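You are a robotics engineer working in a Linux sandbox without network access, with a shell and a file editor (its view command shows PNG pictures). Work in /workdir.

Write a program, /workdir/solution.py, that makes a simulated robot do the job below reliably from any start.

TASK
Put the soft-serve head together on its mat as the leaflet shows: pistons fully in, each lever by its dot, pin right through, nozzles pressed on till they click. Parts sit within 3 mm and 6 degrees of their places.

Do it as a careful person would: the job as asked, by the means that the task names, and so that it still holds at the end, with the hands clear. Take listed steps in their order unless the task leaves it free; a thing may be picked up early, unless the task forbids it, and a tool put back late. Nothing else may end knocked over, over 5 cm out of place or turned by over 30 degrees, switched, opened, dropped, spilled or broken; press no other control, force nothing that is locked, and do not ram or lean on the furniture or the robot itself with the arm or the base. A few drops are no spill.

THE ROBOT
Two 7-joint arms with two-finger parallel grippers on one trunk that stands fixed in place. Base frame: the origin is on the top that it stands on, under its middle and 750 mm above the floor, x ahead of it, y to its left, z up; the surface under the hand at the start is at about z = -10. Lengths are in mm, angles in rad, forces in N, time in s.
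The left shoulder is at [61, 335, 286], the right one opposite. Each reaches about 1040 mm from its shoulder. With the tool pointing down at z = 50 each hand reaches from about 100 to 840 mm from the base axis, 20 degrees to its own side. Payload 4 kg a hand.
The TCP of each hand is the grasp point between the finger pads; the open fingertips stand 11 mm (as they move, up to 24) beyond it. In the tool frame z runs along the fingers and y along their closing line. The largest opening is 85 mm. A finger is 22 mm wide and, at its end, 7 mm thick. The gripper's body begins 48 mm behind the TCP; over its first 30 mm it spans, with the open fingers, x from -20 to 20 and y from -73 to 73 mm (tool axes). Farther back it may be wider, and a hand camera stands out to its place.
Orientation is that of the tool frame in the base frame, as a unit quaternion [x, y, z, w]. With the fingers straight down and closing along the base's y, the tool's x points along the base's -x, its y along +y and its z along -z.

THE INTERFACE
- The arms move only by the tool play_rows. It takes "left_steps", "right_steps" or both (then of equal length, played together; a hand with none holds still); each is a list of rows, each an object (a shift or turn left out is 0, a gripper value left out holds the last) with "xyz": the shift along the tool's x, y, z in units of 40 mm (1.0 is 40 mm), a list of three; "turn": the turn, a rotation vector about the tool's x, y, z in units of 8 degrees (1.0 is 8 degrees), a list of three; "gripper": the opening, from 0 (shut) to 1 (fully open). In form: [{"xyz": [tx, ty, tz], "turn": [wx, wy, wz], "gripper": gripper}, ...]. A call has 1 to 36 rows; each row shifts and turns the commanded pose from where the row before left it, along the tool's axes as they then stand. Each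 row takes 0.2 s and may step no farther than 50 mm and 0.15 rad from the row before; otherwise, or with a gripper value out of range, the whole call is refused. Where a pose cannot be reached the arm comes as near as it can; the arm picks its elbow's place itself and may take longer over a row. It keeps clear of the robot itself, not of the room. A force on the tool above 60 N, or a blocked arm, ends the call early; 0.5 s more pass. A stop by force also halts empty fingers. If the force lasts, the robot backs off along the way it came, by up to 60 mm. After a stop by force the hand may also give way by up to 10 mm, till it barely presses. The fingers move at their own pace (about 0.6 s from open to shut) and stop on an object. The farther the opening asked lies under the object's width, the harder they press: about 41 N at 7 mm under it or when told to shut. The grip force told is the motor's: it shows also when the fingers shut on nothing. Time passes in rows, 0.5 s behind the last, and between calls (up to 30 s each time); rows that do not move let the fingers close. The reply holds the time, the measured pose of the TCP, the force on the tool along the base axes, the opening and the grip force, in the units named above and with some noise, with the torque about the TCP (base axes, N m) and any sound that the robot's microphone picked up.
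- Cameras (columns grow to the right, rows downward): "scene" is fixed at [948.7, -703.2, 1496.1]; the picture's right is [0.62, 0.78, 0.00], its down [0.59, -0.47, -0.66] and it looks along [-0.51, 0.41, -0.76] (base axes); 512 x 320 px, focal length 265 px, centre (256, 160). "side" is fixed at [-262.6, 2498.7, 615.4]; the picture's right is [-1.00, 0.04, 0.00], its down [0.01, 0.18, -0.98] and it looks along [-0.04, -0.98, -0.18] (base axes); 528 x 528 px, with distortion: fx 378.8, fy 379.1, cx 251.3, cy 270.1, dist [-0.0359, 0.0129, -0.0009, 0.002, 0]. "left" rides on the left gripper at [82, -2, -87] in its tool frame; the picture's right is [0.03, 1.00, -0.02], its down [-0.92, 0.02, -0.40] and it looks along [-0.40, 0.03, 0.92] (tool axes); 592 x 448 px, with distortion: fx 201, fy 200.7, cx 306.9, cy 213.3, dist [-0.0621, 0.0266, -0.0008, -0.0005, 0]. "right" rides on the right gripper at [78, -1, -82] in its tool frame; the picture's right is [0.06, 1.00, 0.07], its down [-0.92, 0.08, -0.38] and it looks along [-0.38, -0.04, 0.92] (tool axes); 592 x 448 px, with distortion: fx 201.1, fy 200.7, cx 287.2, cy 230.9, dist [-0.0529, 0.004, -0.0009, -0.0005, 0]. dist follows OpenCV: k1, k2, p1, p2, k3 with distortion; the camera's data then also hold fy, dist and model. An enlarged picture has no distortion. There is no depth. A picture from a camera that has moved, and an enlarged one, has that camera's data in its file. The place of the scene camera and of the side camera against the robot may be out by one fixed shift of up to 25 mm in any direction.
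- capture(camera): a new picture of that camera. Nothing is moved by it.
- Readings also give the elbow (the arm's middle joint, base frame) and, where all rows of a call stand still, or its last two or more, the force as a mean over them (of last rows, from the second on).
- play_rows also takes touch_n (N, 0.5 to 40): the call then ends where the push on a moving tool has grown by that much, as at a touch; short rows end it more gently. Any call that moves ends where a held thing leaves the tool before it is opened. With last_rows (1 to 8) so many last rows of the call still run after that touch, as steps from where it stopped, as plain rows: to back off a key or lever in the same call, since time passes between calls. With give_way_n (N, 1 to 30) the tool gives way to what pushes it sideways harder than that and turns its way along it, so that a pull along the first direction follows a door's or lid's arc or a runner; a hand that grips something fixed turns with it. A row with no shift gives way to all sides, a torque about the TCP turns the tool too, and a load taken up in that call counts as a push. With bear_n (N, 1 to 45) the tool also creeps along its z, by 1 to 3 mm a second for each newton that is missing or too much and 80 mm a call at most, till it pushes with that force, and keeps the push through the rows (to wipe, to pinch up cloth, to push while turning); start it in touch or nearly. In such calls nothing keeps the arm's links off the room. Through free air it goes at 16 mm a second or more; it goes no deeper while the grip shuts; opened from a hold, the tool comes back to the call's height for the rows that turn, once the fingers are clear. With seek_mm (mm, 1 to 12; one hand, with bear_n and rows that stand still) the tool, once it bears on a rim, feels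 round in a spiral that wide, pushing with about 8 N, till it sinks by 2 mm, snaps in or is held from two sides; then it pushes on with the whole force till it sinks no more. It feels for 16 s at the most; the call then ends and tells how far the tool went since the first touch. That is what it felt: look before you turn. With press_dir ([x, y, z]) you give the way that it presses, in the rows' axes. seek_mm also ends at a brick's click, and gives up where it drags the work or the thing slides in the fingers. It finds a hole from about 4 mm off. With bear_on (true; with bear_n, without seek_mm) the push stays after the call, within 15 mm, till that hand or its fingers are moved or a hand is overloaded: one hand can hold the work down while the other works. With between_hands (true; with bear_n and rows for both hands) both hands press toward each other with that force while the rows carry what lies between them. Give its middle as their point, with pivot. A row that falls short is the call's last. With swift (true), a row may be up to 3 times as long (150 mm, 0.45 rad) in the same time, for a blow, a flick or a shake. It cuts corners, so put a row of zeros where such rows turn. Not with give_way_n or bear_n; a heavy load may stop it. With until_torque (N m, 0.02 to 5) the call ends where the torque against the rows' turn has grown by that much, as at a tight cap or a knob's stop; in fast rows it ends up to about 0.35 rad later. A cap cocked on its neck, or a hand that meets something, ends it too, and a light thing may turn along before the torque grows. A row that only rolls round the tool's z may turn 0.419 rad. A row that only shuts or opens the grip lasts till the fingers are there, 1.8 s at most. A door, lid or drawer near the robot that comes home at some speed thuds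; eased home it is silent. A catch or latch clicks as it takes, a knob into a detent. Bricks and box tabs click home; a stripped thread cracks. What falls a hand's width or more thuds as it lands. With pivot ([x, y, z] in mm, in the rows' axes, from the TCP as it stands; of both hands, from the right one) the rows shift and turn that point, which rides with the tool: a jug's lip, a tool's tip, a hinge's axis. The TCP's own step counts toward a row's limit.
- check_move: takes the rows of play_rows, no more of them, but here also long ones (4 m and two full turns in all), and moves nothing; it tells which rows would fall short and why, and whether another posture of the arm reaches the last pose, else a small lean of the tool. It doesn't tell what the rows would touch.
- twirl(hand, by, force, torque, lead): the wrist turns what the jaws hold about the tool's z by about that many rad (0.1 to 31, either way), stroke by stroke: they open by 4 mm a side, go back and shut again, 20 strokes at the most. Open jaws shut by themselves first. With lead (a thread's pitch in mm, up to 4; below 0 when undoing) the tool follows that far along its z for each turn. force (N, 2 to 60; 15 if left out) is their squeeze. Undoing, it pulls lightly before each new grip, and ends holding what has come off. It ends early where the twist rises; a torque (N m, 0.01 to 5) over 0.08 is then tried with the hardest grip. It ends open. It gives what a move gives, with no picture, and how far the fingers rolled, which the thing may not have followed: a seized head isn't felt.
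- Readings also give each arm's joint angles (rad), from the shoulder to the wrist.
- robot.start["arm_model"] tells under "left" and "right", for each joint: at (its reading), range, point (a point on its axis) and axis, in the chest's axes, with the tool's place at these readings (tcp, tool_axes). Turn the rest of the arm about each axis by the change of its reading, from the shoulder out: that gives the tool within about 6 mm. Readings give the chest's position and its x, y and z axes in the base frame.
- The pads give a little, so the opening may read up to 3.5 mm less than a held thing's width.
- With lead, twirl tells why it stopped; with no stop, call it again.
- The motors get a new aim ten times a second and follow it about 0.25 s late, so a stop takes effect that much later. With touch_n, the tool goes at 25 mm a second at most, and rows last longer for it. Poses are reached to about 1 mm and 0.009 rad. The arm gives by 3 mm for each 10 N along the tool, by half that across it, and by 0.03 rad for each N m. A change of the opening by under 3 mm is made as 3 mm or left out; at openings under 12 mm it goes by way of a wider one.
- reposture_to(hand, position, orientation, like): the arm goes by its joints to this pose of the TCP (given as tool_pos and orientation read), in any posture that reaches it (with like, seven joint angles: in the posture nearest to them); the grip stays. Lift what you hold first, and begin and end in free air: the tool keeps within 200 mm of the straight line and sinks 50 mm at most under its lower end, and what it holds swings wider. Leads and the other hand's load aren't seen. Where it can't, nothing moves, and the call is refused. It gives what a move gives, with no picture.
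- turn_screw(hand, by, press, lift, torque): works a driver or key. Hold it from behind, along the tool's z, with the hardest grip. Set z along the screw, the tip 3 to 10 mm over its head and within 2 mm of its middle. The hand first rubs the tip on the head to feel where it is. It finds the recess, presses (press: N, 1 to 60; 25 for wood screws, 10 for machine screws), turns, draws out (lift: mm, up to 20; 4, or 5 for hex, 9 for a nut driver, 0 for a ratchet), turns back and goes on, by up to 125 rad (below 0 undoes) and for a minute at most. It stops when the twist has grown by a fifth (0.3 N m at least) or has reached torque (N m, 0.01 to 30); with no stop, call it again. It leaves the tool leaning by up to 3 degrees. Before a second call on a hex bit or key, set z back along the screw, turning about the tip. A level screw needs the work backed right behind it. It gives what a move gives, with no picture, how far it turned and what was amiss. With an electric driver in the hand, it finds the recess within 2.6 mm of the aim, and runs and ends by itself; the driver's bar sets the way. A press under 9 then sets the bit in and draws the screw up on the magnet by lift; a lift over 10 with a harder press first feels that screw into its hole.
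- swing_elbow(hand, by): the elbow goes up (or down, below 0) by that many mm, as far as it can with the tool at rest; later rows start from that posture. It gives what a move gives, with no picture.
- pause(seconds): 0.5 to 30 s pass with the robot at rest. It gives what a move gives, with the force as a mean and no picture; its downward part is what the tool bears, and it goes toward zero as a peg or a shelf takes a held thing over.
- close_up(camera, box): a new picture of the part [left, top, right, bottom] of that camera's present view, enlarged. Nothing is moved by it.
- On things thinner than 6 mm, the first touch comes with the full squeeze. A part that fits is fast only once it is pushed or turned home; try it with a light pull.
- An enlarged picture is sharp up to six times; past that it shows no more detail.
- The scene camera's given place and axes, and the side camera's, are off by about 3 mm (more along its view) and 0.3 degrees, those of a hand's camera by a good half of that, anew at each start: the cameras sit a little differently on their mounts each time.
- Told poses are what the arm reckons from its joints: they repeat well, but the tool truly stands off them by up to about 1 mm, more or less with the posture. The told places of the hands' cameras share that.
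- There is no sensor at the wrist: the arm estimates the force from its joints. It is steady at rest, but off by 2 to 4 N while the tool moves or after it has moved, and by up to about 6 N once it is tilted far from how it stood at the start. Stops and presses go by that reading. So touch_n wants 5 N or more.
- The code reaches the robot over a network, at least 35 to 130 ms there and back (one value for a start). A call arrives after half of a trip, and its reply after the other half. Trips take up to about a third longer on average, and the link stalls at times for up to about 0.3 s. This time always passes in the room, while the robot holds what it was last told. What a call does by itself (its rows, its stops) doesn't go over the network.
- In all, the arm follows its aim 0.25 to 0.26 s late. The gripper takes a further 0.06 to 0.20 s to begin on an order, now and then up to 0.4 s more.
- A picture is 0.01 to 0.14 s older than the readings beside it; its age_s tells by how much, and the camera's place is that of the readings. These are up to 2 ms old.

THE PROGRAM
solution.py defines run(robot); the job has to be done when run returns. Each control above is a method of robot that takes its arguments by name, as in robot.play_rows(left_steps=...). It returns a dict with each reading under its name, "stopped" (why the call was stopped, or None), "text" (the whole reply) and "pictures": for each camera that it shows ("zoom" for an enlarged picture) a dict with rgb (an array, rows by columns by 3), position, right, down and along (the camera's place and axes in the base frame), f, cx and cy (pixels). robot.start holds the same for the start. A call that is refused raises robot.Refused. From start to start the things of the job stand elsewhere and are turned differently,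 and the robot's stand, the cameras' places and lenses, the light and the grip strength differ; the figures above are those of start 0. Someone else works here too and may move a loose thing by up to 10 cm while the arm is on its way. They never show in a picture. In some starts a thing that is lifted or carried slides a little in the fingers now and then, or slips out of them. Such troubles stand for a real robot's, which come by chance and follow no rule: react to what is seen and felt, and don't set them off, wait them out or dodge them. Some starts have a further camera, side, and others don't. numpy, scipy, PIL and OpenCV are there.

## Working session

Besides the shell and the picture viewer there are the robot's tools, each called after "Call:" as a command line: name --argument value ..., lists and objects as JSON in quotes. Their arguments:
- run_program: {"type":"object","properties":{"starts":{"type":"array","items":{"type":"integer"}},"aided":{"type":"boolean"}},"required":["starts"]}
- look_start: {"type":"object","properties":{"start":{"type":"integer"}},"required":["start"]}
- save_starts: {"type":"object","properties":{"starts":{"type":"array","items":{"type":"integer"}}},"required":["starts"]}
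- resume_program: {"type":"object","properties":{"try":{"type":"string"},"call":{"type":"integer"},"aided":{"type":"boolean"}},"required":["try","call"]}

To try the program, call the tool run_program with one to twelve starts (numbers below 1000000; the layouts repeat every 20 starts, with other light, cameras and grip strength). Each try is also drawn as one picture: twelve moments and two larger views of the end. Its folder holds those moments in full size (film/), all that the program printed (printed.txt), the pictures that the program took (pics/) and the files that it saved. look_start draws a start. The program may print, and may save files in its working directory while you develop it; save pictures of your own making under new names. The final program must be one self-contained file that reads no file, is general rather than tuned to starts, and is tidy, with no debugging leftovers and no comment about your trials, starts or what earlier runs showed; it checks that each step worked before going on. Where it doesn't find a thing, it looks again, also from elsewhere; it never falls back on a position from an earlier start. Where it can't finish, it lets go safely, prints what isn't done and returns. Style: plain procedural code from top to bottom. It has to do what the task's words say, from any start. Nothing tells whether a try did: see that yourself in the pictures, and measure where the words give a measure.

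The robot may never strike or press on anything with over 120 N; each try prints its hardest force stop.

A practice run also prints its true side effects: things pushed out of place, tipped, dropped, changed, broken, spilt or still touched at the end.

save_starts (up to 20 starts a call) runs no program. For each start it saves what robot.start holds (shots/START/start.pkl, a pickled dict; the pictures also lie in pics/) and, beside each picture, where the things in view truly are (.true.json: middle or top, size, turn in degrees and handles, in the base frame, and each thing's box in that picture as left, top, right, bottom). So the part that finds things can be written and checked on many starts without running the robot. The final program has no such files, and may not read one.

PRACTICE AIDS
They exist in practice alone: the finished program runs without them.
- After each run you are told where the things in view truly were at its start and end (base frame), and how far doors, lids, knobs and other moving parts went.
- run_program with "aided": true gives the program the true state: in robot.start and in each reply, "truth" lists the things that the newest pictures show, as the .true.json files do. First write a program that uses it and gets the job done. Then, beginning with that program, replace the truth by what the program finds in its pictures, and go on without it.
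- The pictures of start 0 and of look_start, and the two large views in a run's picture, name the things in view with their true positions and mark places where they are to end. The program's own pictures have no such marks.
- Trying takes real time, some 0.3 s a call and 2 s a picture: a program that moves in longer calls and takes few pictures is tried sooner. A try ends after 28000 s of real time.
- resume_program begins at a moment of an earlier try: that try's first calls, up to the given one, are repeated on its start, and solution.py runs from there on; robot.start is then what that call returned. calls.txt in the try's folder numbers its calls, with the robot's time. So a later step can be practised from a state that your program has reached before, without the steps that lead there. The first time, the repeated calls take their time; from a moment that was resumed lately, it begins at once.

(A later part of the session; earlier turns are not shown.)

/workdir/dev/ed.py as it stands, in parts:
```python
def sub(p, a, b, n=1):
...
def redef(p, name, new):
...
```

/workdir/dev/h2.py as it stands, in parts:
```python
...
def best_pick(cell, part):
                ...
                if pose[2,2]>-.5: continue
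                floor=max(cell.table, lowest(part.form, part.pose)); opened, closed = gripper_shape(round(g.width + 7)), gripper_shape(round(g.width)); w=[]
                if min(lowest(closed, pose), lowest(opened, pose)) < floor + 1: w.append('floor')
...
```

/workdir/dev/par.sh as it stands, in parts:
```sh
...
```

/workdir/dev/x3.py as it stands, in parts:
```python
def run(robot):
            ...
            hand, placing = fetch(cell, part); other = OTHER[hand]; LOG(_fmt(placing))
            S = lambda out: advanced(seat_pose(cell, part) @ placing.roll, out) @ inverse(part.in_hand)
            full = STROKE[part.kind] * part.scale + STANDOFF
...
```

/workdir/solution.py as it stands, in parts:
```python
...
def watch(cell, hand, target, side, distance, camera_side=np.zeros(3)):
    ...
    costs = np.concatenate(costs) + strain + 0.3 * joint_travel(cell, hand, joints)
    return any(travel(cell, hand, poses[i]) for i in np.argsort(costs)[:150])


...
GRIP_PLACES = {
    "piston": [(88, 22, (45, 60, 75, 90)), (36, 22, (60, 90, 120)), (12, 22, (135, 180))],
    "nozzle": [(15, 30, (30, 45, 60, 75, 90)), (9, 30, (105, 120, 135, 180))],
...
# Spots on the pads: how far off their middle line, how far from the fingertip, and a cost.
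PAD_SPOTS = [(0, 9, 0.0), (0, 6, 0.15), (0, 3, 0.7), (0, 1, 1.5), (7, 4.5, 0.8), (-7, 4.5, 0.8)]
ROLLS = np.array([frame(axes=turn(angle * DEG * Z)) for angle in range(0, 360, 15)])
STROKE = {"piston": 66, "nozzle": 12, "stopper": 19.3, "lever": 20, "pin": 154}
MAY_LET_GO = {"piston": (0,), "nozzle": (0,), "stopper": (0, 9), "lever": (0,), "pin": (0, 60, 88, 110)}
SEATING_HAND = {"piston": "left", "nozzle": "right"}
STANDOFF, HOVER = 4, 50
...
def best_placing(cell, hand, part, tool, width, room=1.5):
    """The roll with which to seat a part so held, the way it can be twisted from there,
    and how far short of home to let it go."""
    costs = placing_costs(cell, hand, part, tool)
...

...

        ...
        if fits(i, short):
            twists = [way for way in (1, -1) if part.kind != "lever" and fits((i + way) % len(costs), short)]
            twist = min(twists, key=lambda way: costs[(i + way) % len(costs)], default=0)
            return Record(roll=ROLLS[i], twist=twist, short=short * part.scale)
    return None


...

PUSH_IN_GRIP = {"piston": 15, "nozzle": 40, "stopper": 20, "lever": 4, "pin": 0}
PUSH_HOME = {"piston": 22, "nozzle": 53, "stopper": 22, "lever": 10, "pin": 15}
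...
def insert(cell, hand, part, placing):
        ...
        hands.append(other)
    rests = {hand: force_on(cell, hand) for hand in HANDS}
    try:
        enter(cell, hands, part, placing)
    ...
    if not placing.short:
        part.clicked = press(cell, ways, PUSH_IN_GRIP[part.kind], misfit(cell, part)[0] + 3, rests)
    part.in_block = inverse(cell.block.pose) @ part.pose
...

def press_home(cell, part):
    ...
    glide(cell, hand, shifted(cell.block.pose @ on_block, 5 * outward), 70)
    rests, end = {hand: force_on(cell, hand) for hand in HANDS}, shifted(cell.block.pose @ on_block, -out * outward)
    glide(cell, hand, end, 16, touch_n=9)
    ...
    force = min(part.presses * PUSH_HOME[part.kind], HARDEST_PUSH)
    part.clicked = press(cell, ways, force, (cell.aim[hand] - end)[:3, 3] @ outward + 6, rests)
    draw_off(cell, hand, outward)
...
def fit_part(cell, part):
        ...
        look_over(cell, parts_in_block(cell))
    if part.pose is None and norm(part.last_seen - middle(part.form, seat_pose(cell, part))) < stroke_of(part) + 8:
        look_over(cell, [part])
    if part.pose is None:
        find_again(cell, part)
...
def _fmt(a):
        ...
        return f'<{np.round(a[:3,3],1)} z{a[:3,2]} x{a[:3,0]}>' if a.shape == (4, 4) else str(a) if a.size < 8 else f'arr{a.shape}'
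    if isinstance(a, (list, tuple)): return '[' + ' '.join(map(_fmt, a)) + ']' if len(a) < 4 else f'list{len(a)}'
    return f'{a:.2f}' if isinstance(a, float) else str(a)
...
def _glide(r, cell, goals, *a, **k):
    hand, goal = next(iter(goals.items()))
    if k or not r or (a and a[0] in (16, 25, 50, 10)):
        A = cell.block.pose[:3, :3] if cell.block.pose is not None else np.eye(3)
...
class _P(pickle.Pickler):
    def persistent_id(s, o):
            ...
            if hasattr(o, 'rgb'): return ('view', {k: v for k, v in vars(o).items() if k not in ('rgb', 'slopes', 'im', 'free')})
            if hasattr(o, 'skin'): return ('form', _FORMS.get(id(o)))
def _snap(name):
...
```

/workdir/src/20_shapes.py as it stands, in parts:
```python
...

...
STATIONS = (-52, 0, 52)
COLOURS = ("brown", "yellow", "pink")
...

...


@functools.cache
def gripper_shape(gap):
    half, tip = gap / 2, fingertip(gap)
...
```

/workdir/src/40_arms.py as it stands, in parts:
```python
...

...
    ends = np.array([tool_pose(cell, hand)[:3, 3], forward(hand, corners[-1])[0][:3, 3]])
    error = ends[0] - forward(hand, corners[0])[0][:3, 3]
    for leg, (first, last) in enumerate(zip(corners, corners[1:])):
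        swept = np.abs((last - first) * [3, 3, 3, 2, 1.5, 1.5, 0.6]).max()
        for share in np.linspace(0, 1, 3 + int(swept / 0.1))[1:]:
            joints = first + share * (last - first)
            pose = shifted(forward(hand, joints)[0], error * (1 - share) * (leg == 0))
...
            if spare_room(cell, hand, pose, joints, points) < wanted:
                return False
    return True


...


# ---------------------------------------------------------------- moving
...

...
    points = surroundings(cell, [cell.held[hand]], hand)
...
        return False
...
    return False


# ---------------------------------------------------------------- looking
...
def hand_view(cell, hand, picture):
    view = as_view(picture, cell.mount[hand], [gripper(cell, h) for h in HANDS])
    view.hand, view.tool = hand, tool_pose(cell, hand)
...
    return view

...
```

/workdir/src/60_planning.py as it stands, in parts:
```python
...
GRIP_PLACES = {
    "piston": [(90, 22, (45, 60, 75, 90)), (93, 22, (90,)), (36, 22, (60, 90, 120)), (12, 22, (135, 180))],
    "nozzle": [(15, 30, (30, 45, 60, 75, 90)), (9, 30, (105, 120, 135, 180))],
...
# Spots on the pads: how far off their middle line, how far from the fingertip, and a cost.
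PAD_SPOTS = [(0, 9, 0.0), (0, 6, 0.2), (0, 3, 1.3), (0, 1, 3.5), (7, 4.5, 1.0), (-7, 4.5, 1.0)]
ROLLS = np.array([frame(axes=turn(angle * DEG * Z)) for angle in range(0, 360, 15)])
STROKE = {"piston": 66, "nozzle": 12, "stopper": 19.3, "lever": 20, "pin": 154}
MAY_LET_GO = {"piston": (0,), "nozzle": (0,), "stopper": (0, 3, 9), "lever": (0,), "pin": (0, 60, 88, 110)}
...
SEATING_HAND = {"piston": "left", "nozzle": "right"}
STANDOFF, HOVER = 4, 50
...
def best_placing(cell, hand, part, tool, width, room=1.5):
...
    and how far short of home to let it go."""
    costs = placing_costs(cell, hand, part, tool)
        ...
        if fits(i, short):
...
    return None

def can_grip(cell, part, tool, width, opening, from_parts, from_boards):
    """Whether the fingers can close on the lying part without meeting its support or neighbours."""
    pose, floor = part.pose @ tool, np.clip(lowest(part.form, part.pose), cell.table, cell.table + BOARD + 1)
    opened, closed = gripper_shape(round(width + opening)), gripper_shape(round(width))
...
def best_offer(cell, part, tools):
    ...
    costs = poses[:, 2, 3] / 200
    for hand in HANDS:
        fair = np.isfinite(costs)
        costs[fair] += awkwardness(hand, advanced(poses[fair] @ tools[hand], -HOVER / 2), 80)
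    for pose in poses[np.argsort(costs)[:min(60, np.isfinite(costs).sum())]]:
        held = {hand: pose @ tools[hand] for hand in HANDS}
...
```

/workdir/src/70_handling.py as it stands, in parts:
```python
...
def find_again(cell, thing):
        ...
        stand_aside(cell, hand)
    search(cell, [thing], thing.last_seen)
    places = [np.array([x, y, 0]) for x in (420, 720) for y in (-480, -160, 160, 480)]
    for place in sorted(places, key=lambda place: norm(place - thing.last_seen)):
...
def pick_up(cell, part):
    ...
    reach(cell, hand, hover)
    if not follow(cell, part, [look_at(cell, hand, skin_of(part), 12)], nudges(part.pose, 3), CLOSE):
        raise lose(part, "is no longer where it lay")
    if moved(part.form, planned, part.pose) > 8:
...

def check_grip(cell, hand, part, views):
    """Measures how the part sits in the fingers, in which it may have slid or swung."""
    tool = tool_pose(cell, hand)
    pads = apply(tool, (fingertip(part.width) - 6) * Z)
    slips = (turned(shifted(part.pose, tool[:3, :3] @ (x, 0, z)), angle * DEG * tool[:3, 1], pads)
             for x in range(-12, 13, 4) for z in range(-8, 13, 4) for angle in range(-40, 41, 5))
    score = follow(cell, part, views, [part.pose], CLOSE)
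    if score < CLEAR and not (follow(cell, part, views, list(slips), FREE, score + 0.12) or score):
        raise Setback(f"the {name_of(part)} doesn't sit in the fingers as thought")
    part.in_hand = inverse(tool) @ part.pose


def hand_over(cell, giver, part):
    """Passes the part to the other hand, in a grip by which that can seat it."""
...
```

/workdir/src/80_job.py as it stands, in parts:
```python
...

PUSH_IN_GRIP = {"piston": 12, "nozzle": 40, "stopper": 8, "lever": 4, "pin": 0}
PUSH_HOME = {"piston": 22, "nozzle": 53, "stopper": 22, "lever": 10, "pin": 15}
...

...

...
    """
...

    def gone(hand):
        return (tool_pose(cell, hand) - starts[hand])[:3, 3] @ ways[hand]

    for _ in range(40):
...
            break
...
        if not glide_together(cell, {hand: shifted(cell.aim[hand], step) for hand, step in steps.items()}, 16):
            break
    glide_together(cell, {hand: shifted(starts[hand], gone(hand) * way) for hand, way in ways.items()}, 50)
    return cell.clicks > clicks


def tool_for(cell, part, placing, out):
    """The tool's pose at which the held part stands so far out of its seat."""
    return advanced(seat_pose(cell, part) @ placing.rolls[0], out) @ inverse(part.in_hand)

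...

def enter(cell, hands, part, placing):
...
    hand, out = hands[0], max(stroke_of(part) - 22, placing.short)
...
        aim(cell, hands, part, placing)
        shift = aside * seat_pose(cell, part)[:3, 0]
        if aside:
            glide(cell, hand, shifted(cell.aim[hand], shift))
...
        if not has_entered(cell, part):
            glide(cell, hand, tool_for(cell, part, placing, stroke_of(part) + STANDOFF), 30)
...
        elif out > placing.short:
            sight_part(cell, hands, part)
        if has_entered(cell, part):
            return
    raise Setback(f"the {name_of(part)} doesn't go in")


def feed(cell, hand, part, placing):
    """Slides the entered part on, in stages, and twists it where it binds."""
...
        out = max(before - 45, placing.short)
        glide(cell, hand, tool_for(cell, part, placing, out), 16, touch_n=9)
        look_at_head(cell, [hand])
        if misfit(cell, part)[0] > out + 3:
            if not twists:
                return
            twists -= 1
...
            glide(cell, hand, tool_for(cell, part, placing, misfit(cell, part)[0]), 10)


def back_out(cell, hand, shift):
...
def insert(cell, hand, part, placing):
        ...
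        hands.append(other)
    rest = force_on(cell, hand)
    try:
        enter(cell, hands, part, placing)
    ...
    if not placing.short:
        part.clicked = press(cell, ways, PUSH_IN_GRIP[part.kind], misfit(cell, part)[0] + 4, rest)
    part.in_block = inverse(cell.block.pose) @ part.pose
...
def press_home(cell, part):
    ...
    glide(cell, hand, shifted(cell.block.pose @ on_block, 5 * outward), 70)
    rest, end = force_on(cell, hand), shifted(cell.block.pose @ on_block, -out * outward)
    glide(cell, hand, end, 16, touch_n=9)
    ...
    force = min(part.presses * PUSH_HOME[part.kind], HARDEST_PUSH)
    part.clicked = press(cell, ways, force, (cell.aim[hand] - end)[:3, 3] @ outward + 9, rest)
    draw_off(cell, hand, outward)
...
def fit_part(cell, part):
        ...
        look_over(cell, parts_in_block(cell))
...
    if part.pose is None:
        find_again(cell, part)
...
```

View /workdir/v/a.jpg

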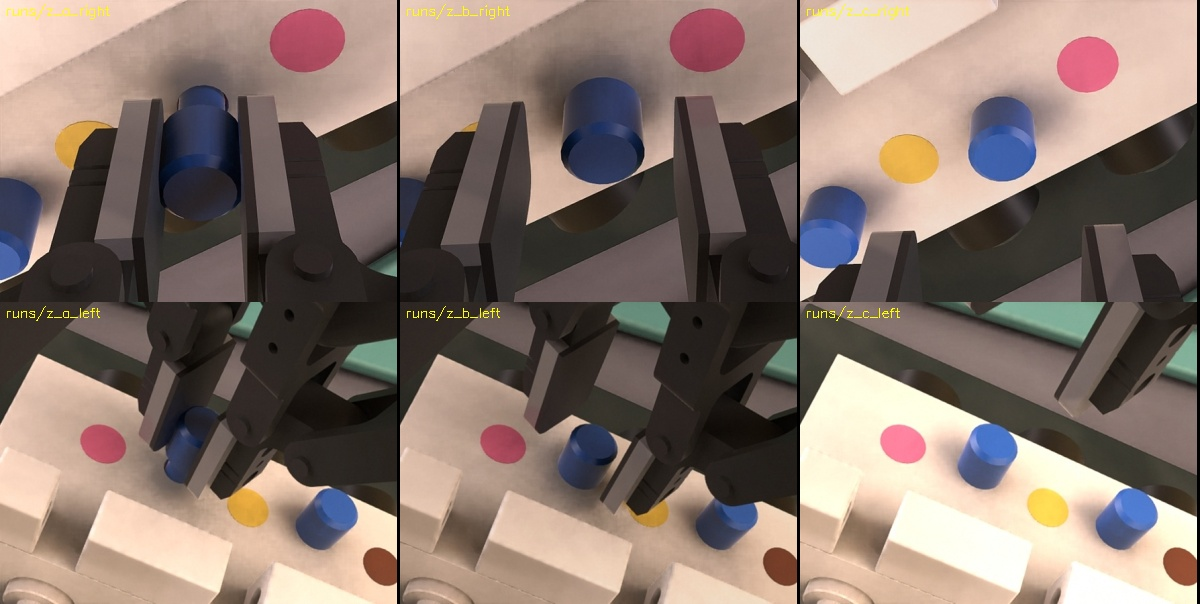

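```bash
cd /workdir && grep -c "def ways_out" src/40_arms.py; cat > /tmp/e.py <<'EOF'
exec(open('/workdir/dev/ed.py').read())
redef('80_job.py', 'press', '''
def press(cell, ways, force, farthest, rest):
    """The first hand pushes its way till something clicks or the force is reached, while a second
    one pushes back so that the work stays in place. Then they ease off. Tells if it clicked.

    Rest is the force that the first hand reads in free air.
    """
    starts, clicks, (pusher, *backer) = dict(cell.aim), cell.clicks, ways

    def gone(hand):
        return (tool_pose(cell, hand) - starts[hand])[:3, 3] @ ways[hand]

    for _ in range(40):
        missing_force = force - (rest - force_on(cell, pusher)) @ ways[pusher]
        if missing_force < 0 or sum(map(gone, ways)) > farthest or cell.clicks > clicks:
            break
        back_in_place = np.clip(0.8 * sum(map(gone, backer)), -2.5, 2.5) * ways[pusher]
        steps = {hand: min(missing_force + 2, 7) / stiffness(way) * way + back_in_place for hand, way in ways.items()}
        if not glide_together(cell, {hand: shifted(cell.aim[hand], step) for hand, step in steps.items()}, 16):
            break
    glide_together(cell, {hand: shifted(starts[hand], gone(hand) * way) for hand, way in ways.items()}, 50)
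    return cell.clicks > clicks
''')
sub('80_job.py', '''PUSH_IN_GRIP = {"piston": 15, "nozzle": 40, "stopper": 20,''', '''PUSH_IN_GRIP = {"piston": 12, "nozzle": 40, "stopper": 8,''')
sub('80_job.py', "    rests = {hand: force_on(cell, hand) for hand in HANDS}\n    try:", "    rest = force_on(cell, hand)\n    try:")
sub('80_job.py', "misfit(cell, part)[0] + 3, rests)", "misfit(cell, part)[0] + 4, rest)")
sub('80_job.py', "    rests, end = {hand: force_on(cell, hand) for hand in HANDS}, shifted", "    rest, end = force_on(cell, hand), shifted")
sub('80_job.py', "@ outward + 6, rests)", "@ outward + 9, rest)")
sub('80_job.py', "seat_pose(cell, part) @ placing.roll, out)", "seat_pose(cell, part) @ placing.rolls[0], out)")
redef('80_job.py', 'enter', '''
def enter(cell, hands, part, placing):
    """Brings the tip of the held part into its seat; where it meets the rim, tries it twisted and a little aside."""
    hand, out = hands[0], max(stroke_of(part) - 22, placing.short)
    for aside in [0] * len(placing.rolls) + [0.7, -0.7, 1.4, -1.4]:
        aim(cell, hands, part, placing)
        shift = aside * seat_pose(cell, part)[:3, 0]
        if aside:
            glide(cell, hand, shifted(cell.aim[hand], shift))
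        glide(cell, hand, shifted(tool_for(cell, part, placing, out), shift), 12, touch_n=8)
        if not has_entered(cell, part):
            glide(cell, hand, tool_for(cell, part, placing, stroke_of(part) + STANDOFF), 30)
            placing.rolls.rotate(-1)
        elif out > placing.short:
            sight_part(cell, hands, part)
        if has_entered(cell, part):
            return
    raise Setback(f"the {name_of(part)} doesn't go in")
''')
redef('80_job.py', 'feed', '''
def feed(cell, hand, part, placing):
    """Slides the entered part on, in stages, and twists it where it binds."""
    twists = len(placing.rolls) - 1
    while (before := misfit(cell, part)[0]) > placing.short + 3:
        out = max(before - 45, placing.short)
        glide(cell, hand, tool_for(cell, part, placing, out), 16, touch_n=9)
        look_at_head(cell, [hand])
        if misfit(cell, part)[0] > out + 3:
            if not twists:
                return
            twists -= 1
            placing.rolls.rotate(-1)
            glide(cell, hand, tool_for(cell, part, placing, misfit(cell, part)[0]), 10)
''')
sub('60_planning.py', '''            twists = [way for way in (1, -1) if part.kind != "lever" and fits((i + way) % len(costs), short)]
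            twist = min(twists, key=lambda way: costs[(i + way) % len(costs)], default=0)
            return Record(roll=ROLLS[i], twist=twist, short=short * part.scale)
''', '''            steps = np.arange(TWISTS.get(part.kind, 0)) + 1
            runs = [list(itertools.takewhile(lambda j: fits(j, short), (i + way * steps) % len(costs))) for way in (1, -1)]
            first, second = sorted(runs, key=lambda run: (-len(run), costs[run].sum()))
            return Record(rolls=collections.deque(ROLLS[[i] + (first + second)[:len(steps)]]), short=short * part.scale)
''')
sub('60_planning.py', '''    """The roll with which to seat a part so held, the way it can be twisted from there,
    and how far short of home to let it go."""''', '''    """The roll with which to seat a part so held and those to which it can be twisted from there,
    and how far short of home to let it go."""''')
sub('60_planning.py', '''"stopper": (0, 9), "lever": (0,), "pin": (0, 60, 88, 110)}
''', '''"stopper": (0, 3, 9), "lever": (0,), "pin": (0, 60, 88, 110)}
TWISTS = {"piston": 2, "stopper": 4, "pin": 1}
''')
sub('60_planning.py', '[(88, 22, (45, 60, 75, 90)),', '[(90, 22, (45, 60, 75, 90)), (93, 22, (90,)),')
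sub('60_planning.py', '[(0, 9, 0.0), (0, 6, 0.15), (0, 3, 0.7), (0, 1, 1.5), (7, 4.5, 0.8), (-7, 4.5, 0.8)]', '[(0, 9, 0.0), (0, 6, 0.2), (0, 3, 1.3), (0, 1, 3.5), (7, 4.5, 1.0), (-7, 4.5, 1.0)]')
sub('60_planning.py', 'max(cell.table, lowest(part.form, part.pose))', 'np.clip(lowest(part.form, part.pose), cell.table, cell.table + BOARD + 1)')
sub('20_shapes.py', 'MAT = 6\n', 'MAT, BOARD = 6, 9.5\n')
sub('20_shapes.py', '''@functools.cache
def gripper_shape(gap):''', '''def pads_blind(gap, eye):
    """A blind, halfway to the hand's camera, over the pads' near sides, whose edges would pass for a held part's."""
    tip = fingertip(gap)
    sides = join([box((9, 13), (side * gap / 2, side * (gap / 2 + 9)), (tip - 38, tip), 20) for side in (-1, 1)])
    return placed(sides, frame(eye / 2), 0.5)


@functools.cache
def gripper_shape(gap):''')
sub('40_arms.py', '''    view.hand, view.tool = hand, tool_pose(cell, hand)
''', '''    view.hand, view.tool = hand, tool_pose(cell, hand)
    view.screens.append((pads_blind(finger_gap(cell, hand), cell.camera[hand][:3, 3]), view.tool))
''')
redef('40_arms.py', 'way_is_free', '''
def way_is_free(cell, hand, corners, points, margin):
    """Whether a way through these joint angles keeps clear, by the whole margin away from its ends."""
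    ends = np.array([tool_pose(cell, hand)[:3, 3], forward(hand, corners[-1])[0][:3, 3]])
    error = ends[0] - forward(hand, corners[0])[0][:3, 3]
    for leg, (first, last) in enumerate(zip(corners, corners[1:])):
        swept = np.abs((last - first) * [3, 3, 3, 2, 1.5, 1.5, 0.6]).max()
        for share in np.linspace(0, 1, 3 + int(swept / 0.1))[1:]:
            joints = first + share * (last - first)
            pose = shifted(forward(hand, joints)[0], error * (1 - share) * (leg == 0))
            wanted = margin * min(1, 0.1 + 0.01 * norm(ends - pose[:3, 3]).min())
            if spare_room(cell, hand, pose, joints, points) < wanted:
                return False
    return True


def ways_out(hand, joints):
    """The corners, none or one, by which a posture may be left: ever higher, backward or outward."""
    tool, lift = forward(hand, joints)[0], np.array([0, -1, 0, 0.3, 0, 0.3, 0])
    others, strain = postures(hand, [shifted(tool, 110 * way) for way in (Z, -tool[:3, 2], SIDE[hand] * Y)])
    return [[]] + [[joints + by * lift] for by in (0.12, 0.25, 0.45)] + [[q] for q in others[np.isfinite(strain)]]
''')
redef('40_arms.py', 'travel', '''
def travel(cell, hand, goal, margins=(30, 10)):
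    """Brings the tool to a pose in free air, going round what is in the way. Tells if it did."""
    start, ((end,), (strain,)) = joint_angles(cell, hand), postures(hand, [goal])
    points = surroundings(cell, [cell.held[hand]], hand)
    if np.isinf(strain) or spare_room(cell, hand, goal, end, points) < 3:
        return False
    pairs = itertools.product(enumerate(ways_out(hand, start)), enumerate(ways_out(hand, end)))
    ways = [first + last + [end] for (i, first), (j, last) in sorted(pairs, key=lambda pair: pair[0][0] + pair[1][0])]
    for margin, way in itertools.product(margins, ways):
        if way_is_free(cell, hand, [start] + way, points, margin):
            return all(swing_to(cell, hand, corner) for corner in way)
    return False
''')
sub('40_arms.py', '''    return any(travel(cell, hand, poses[i]) for i in np.argsort(costs)[:150])
''', '''    points = surroundings(cell, [cell.held[hand]], hand)
    roomy = (poses[i] for i in np.argsort(costs)[:np.isfinite(costs).sum()]
             if spare_room(cell, hand, poses[i], joints[i], points) > 25
             and clearance(cell, gripper_shape(FULL_GAP), poses[i], points, 10) >= 10)
    if not any(travel(cell, hand, pose, [30]) for pose in itertools.islice(roomy, 20)):
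        return False
    if not cell.held[hand] and finger_gap(cell, hand) < 60:
        set_gap(cell, hand, FULL_GAP)
    return True
''')
sub('70_handling.py', '''    search(cell, [thing], thing.last_seen)
    places''', '''    for hand in HANDS:
        stand_aside(cell, hand)
    search(cell, [thing], thing.last_seen)
    places''')
sub('80_job.py', '''    if part.pose is None and norm(part.last_seen - middle(part.form, seat_pose(cell, part))) < stroke_of(part) + 8:
        look_over(cell, [part])
''', '''    if part.pose is None and distance_to(cell.block.form, cell.block.pose, [part.last_seen])[0] < 100:
        look_over(cell, parts_in_block(cell) + [part])
''')
EOF
python /tmp/e.py; sed -i "s/if hasattr(o, 'skin'): return/if hasattr(o, 'skin') and len(o.hulls) != 2: return/; s/isinstance(a, (list, tuple))/isinstance(a, (list, tuple, collections.deque))/; s/(16, 25, 50, 10)/(16, 25, 50, 10, 12)/" dev/trace.py
grep -h " 9 moved" runs/021*/log.txt | grep -v block | sed 's/.*follow //;s/[a-z]* lever/lever/' | awk '{s[$1]=s[$1]" "$3} END{for(k in s) print k, s[k]}' | while read k r; do echo $k $(echo $r | tr ' ' '\n' | sort | head -6); done
cat > /tmp/t.py <<'EOF'
exec(open('/workdir/dev/ev.py').read())
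res=collections.defaultdict(list)
for run in sorted(glob.glob('/workdir/runs/021*'))[int(sys.argv[1])::2]:
  for e in events(run,'follow'):
    raw=e.load.__defaults__[0]
    cell,t,views,guesses,*r=e.load()
    if not holder_of(cell,t) or (len(guesses)==1 and e.n%3): continue
    out=[]; p0=t.pose
    for k in (0,1):
        t.pose=p0
        if k:
            for v in views: v.screens.append((pads_blind(finger_gap(cell,v.hand),cell.camera[v.hand][:3,3]),v.tool))
        s=follow(cell,t,views,guesses,r[0]); out+=[s,norm(terr(t,e.truth))]
    if len(guesses)>1: print(run[-3:],e.n,t.kind,np.array(out))
    else: res[t.kind].append(out)
for k,v in res.items(): print(k,len(v),np.nanmedian(v,0),np.percentile(v,10,0)[::2],np.nanpercentile(v,90,0)[1::2])
EOF
cp /tmp/t.py dev/t2.py; time bash dev/par.sh t2
```

```text
0
piston 0.71 0.71 0.72 0.72 0.73 0.74
stopper 0.37 0.52 0.59 0.59 0.59 0.60
pin 0.35 0.45 0.46 0.46 0.47 0.49
lever 0.58 0.61 0.61 0.61 0.62 0.63
nozzle 0.20 0.31 0.37 0.56 0.56 0.56
104 496 lever [0.44 1.92 0.44 1.92]
piston 23 [0.69 1.58 0.69 1.58] [0.63 0.63] [1.99 1.99]
nozzle 27 [0.56 1.56 0.56 1.56] [0.52 0.52] [2.09 2.09]
stopper 17 [0.62 1.06 0.62 1.06] [0.55 0.55] [2.32 2.32]
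lever 20 [0.58 1.83 0.59 1.83] [0.53 0.54] [2.63 2.53]
pin 6 [0.45 2.26 0.45 2.26] [0.44 0.44] [2.95 2.95]
101 256 nozzle [0.   5.91 0.36 7.76]
101 597 pin [0.51 0.64 0.5  0.63]
108 343 stopper [0.52 7.65 0.52 7.65]
108 368 stopper [ 0.55 19.84  0.55 19.58]
112 266 nozzle [0.41 4.09 0.4  7.66]
112 530 pin [ 0.53 18.    0.54 18.92]
112 539 pin [0.59 3.31 0.59 3.31]
112 552 pin [0.45 2.05 0.45 2.04]
112 555 pin [0.39 3.28 0.39 3.28]
112 559 pin [0.36 3.89 0.36 3.87]
118 303 stopper [ 0.63 19.58  0.58 16.1 ]
118 588 pin [0.4  7.62 0.4  7.62]
118 597 pin [0.47 3.6  0.47 3.6 ]
piston 31 [0.66 0.89 0.66 0.91] [0.57 0.57] [2.41 2.4 ]
nozzle 23 [0.56 1.51 0.56 1.54] [0.46 0.46] [2.51 2.53]
stopper 21 [0.55 1.7  0.55 1.62] [0.48 0.47] [3.81 3.81]
lever 16 [0.59 1.41 0.59 1.42] [0.48 0.48] [2.07 2.05]
pin 11 [0.43 2.3  0.44 2.3 ] [0.35 0.34] [3.09 3.08]
real	1m4.903s
user	1m27.843s
sys	0m2.127s
```

```bash
cd /workdir && cat > /tmp/e.py <<'EOF'
exec(open('/workdir/dev/ed.py').read())
if 'pads_blind' in open('/workdir/src/20_shapes.py').read():
    redef('20_shapes.py', 'pads_blind', '')
    sub('40_arms.py', '''    view.screens.append((pads_blind(finger_gap(cell, hand), cell.camera[hand][:3, 3]), view.tool))
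''', '')
redef('70_handling.py', 'check_grip', '''
def check_grip(cell, hand, part, views):
    """Measures how the part sits in the fingers, in which it may have slid or swung."""
    tool = tool_pose(cell, hand)
    score = follow(cell, part, views, [part.pose], CLOSE)
    if score < CLEAR:
        pads, farthest = apply(tool, (fingertip(part.width) - 6) * Z), 5 if score else 12
        slips = [turned(shifted(part.pose, tool[:3, :3] @ (x, 0, z) * farthest), angle * DEG * tool[:3, 1], pads)
                 for x in np.linspace(-1, 1, 7) for z in np.linspace(-0.5, 1, 7) for angle in range(-40, 41, 5)]
        if not (follow(cell, part, views, slips, CLOSE, score + 0.1) or score):
            raise Setback(f"the {name_of(part)} doesn't sit in the fingers as thought")
    part.in_hand = inverse(tool) @ part.pose
''')
sub('70_handling.py', '''    if not follow(cell, part, [look_at(cell, hand, skin_of(part), 12)], nudges(part.pose, 3), CLOSE):
''', '''    least = CLEAR if part.attempts < 2 and part.kind != "pin" else SURE
    if not follow(cell, part, [look_at(cell, hand, skin_of(part), 12)], nudges(part.pose, 3), CLOSE, least):
''')
EOF
python /tmp/e.py; cat > dev/t2.py <<'EOF'
exec(open('/workdir/dev/ev.py').read())
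C={'104':[496],'101':[256,597],'108':[343,368],'112':[266,530,539,552,555,559],'118':[303,588,597]}
for run in list(C)[int(sys.argv[1])::2]:
  for e in events('021_start'+run,'follow'):
    if e.n not in C[run]: continue
    cell,t,views,guesses,*r=e.load()
    if not holder_of(cell,t) or len(guesses)>1: continue
    e0=terr(t,e.truth)
    try: check_grip(cell,holder_of(cell,t),t,views); print(run,e.n,t.kind,e0,terr(t,e.truth),round(edge_score(views,t.form,t.pose),2))
    except Setback: print(run,e.n,t.kind,e0,'NO')
EOF
bash dev/par.sh t2
```

```text
104 496 lever [0.14 1.4  7.94] [-0.34  1.42  0.47] 0.43
108 343 stopper [ 3.27 -9.36  3.66] [ 1.08 -3.98  8.37] 0.51
108 368 stopper [ 8.94 -1.96 19.63] [ 1.91 -4.58 17.79] 0.54
118 303 stopper [-0.66  2.02  0.5 ] [0.57 0.6  1.23] 0.52
118 588 pin [ 0.4   0.35 -0.53] [ 0.84 -0.13 -0.96] 0.38
118 597 pin [ 1.12 -0.95 -1.79] [ 1.31 -1.1  -1.55] 0.42
101 256 nozzle [-5.35  1.57  1.96] [-3.51  1.35  2.3 ] 0.35
101 597 pin [-0.45  1.18  2.41] [-0.55  0.26 -0.18] 0.51
112 266 nozzle [ 1.   -0.43 -1.58] [ 1.21 -0.11 -1.84] 0.36
112 530 pin [ 2.44  0.68 -1.64] [-4.22 -1.74  8.42] 0.49
112 539 pin [ -6.1  -11.54   9.86] [ 0.03  0.37 -1.91] 0.7
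112 552 pin [ 1.18 -0.78  2.62] [ 1.56 -0.56 -3.07] 0.43
112 555 pin [ 1.92 -0.8  -2.14] [ 2.16 -1.19 -2.14] 0.39
112 559 pin [ 1.86 -0.99 -1.84] [ 1.61 -1.21 -1.63] 0.23
```

```bash
cd /workdir && for r in runs/021*; do sed -n '/fit_part  pin $/,$p' $r/log.txt | grep -o "width=[0-9.]*\|grab.*" | tr '\n' ' '; done; echo; cat > dev/t2.py <<'EOF'
exec(open('/workdir/dev/ev.py').read())
S=[]; ims=[]
for run in sorted(glob.glob('/workdir/runs/021*'))[int(sys.argv[1])::2]:
  E=events(run); k=[i for i,e in enumerate(E) if e.name=='insert' and e.load()[2].kind=='pin']
  if not k: continue
  for e in E[k[0]:]:
    if e.name!='follow': continue
    cell,t,views,guesses,*r=e.load()
    if not holder_of(cell,t) or len(guesses)>1 or len(views)<2: continue
    row=[]
    for rad in (2.4,2.6,2.8,3.0,3.2,3.4):
        f=placed(join([lathe([(0, 0.6), (6, rad)], 0.5), lathe([(6, rad), (154, rad)], 5),lathe([(154, 8), (169, 8), (170, 7)], 1)]),np.eye(4),t.scale)
        sc=screens_near(cell,t.pose[:3,3],[t]); p=fit_pose(views,f,t.pose,(2,1.5,1,.7),sc,CLOSE); row.append(edge_score(views,f,p,.5,sc))
    S.append(row)
  ims+=[cv2.resize(draw(v,[(t.form,t.pose)]),(592,448)) for e in [x for x in E[k[0]:] if x.name=='follow' and x.load()[1].kind=='pin' and len(x.load()[2])==2][1:2] for _,t,vs,*r in [e.load()] for v in vs]
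print(len(S),np.mean(S,0))
if sys.argv[1]=='0': cv2.imwrite('/workdir/v/a.jpg',np.vstack([np.hstack(ims[:2]),np.hstack(ims[2:4])]))
EOF
bash dev/par.sh t2
```

```text
width=15.35 grab left 15.2 width=5.24 grab left 5.2 width=5.74 width=5.74 width=5.74 width=5.74 width=5.74 width=5.74 width=5.74 width=5.74 width=5.61 grab left 5.6 width=5.22 grab left 5.6 width=5.79 grab left 6.0 width=5.76 grab right 5.9 width=5.96 grab left 6.1 
9 [0.46 0.49 0.5  0.49 0.46 0.42]
12 [0.44 0.45 0.44 0.43 0.42 0.41]
```

View /workdir/v/a.jpg

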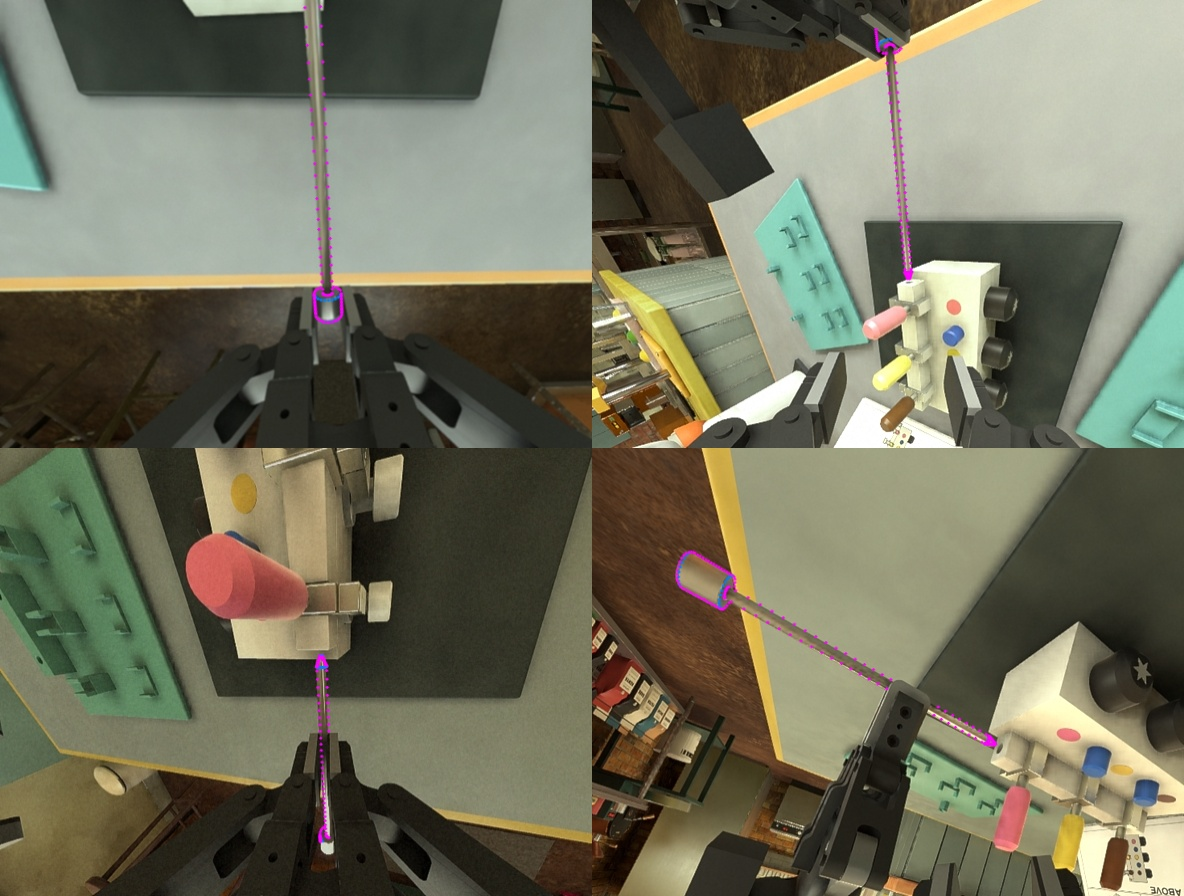

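```bash
cd /workdir && ls && wc -l src/*.py dev/*.py && cat dev/par.sh
```

```text
dev
events.pkl
log.txt
pics
runs
shots
solution.py
src
start0
tools_list.py
v
   221 src/10_geometry.py
   123 src/20_shapes.py
   140 src/30_vision.py
   307 src/40_arms.py
   315 src/50_finding.py
   250 src/60_planning.py
   235 src/70_handling.py
   265 src/80_job.py
   122 src/85_survey.py
     7 dev/an.py
    85 dev/base.py
    20 dev/ds.py
    39 dev/e1.py
     7 dev/ed.py
    44 dev/ev.py
    18 dev/h1.py
    21 dev/h2.py
    20 dev/k0.py
    27 dev/lg.py
    15 dev/mc.py
    89 dev/meas.py
    36 dev/meas2.py
    35 dev/meas3.py
    11 dev/mkcells.py
    54 dev/mock.py
    14 dev/mont.py
    22 dev/ortho.py
    23 dev/resume.py
     5 dev/seg.py
     9 dev/sh.py
    12 dev/t1.py
    17 dev/t2.py
     6 dev/t_blk.py
    23 dev/t_blob.py
    63 dev/t_find.py
    23 dev/t_pad.py
    15 dev/tl.py
   113 dev/trace.py
    35 dev/x1.py
    10 dev/x10.py
    57 dev/x2.py
    37 dev/x3.py
    22 dev/x4.py
     5 dev/x5.py
    15 dev/x6.py
    20 dev/x7.py
    15 dev/x8.py
    13 dev/x9.py
     9 dev/xcommon.py
  3089 total
export OMP_NUM_THREADS=1 OPENBLAS_NUM_THREADS=1; cd /workdir; f=$1; shift; (python dev/$f.py 0 "$@" > /tmp/a.txt 2>&1 & python dev/$f.py 1 "$@" > /tmp/b.txt 2>&1; wait); cat /tmp/a.txt /tmp/b.txt | sed 's/np.float64//g;s/array//g'
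```

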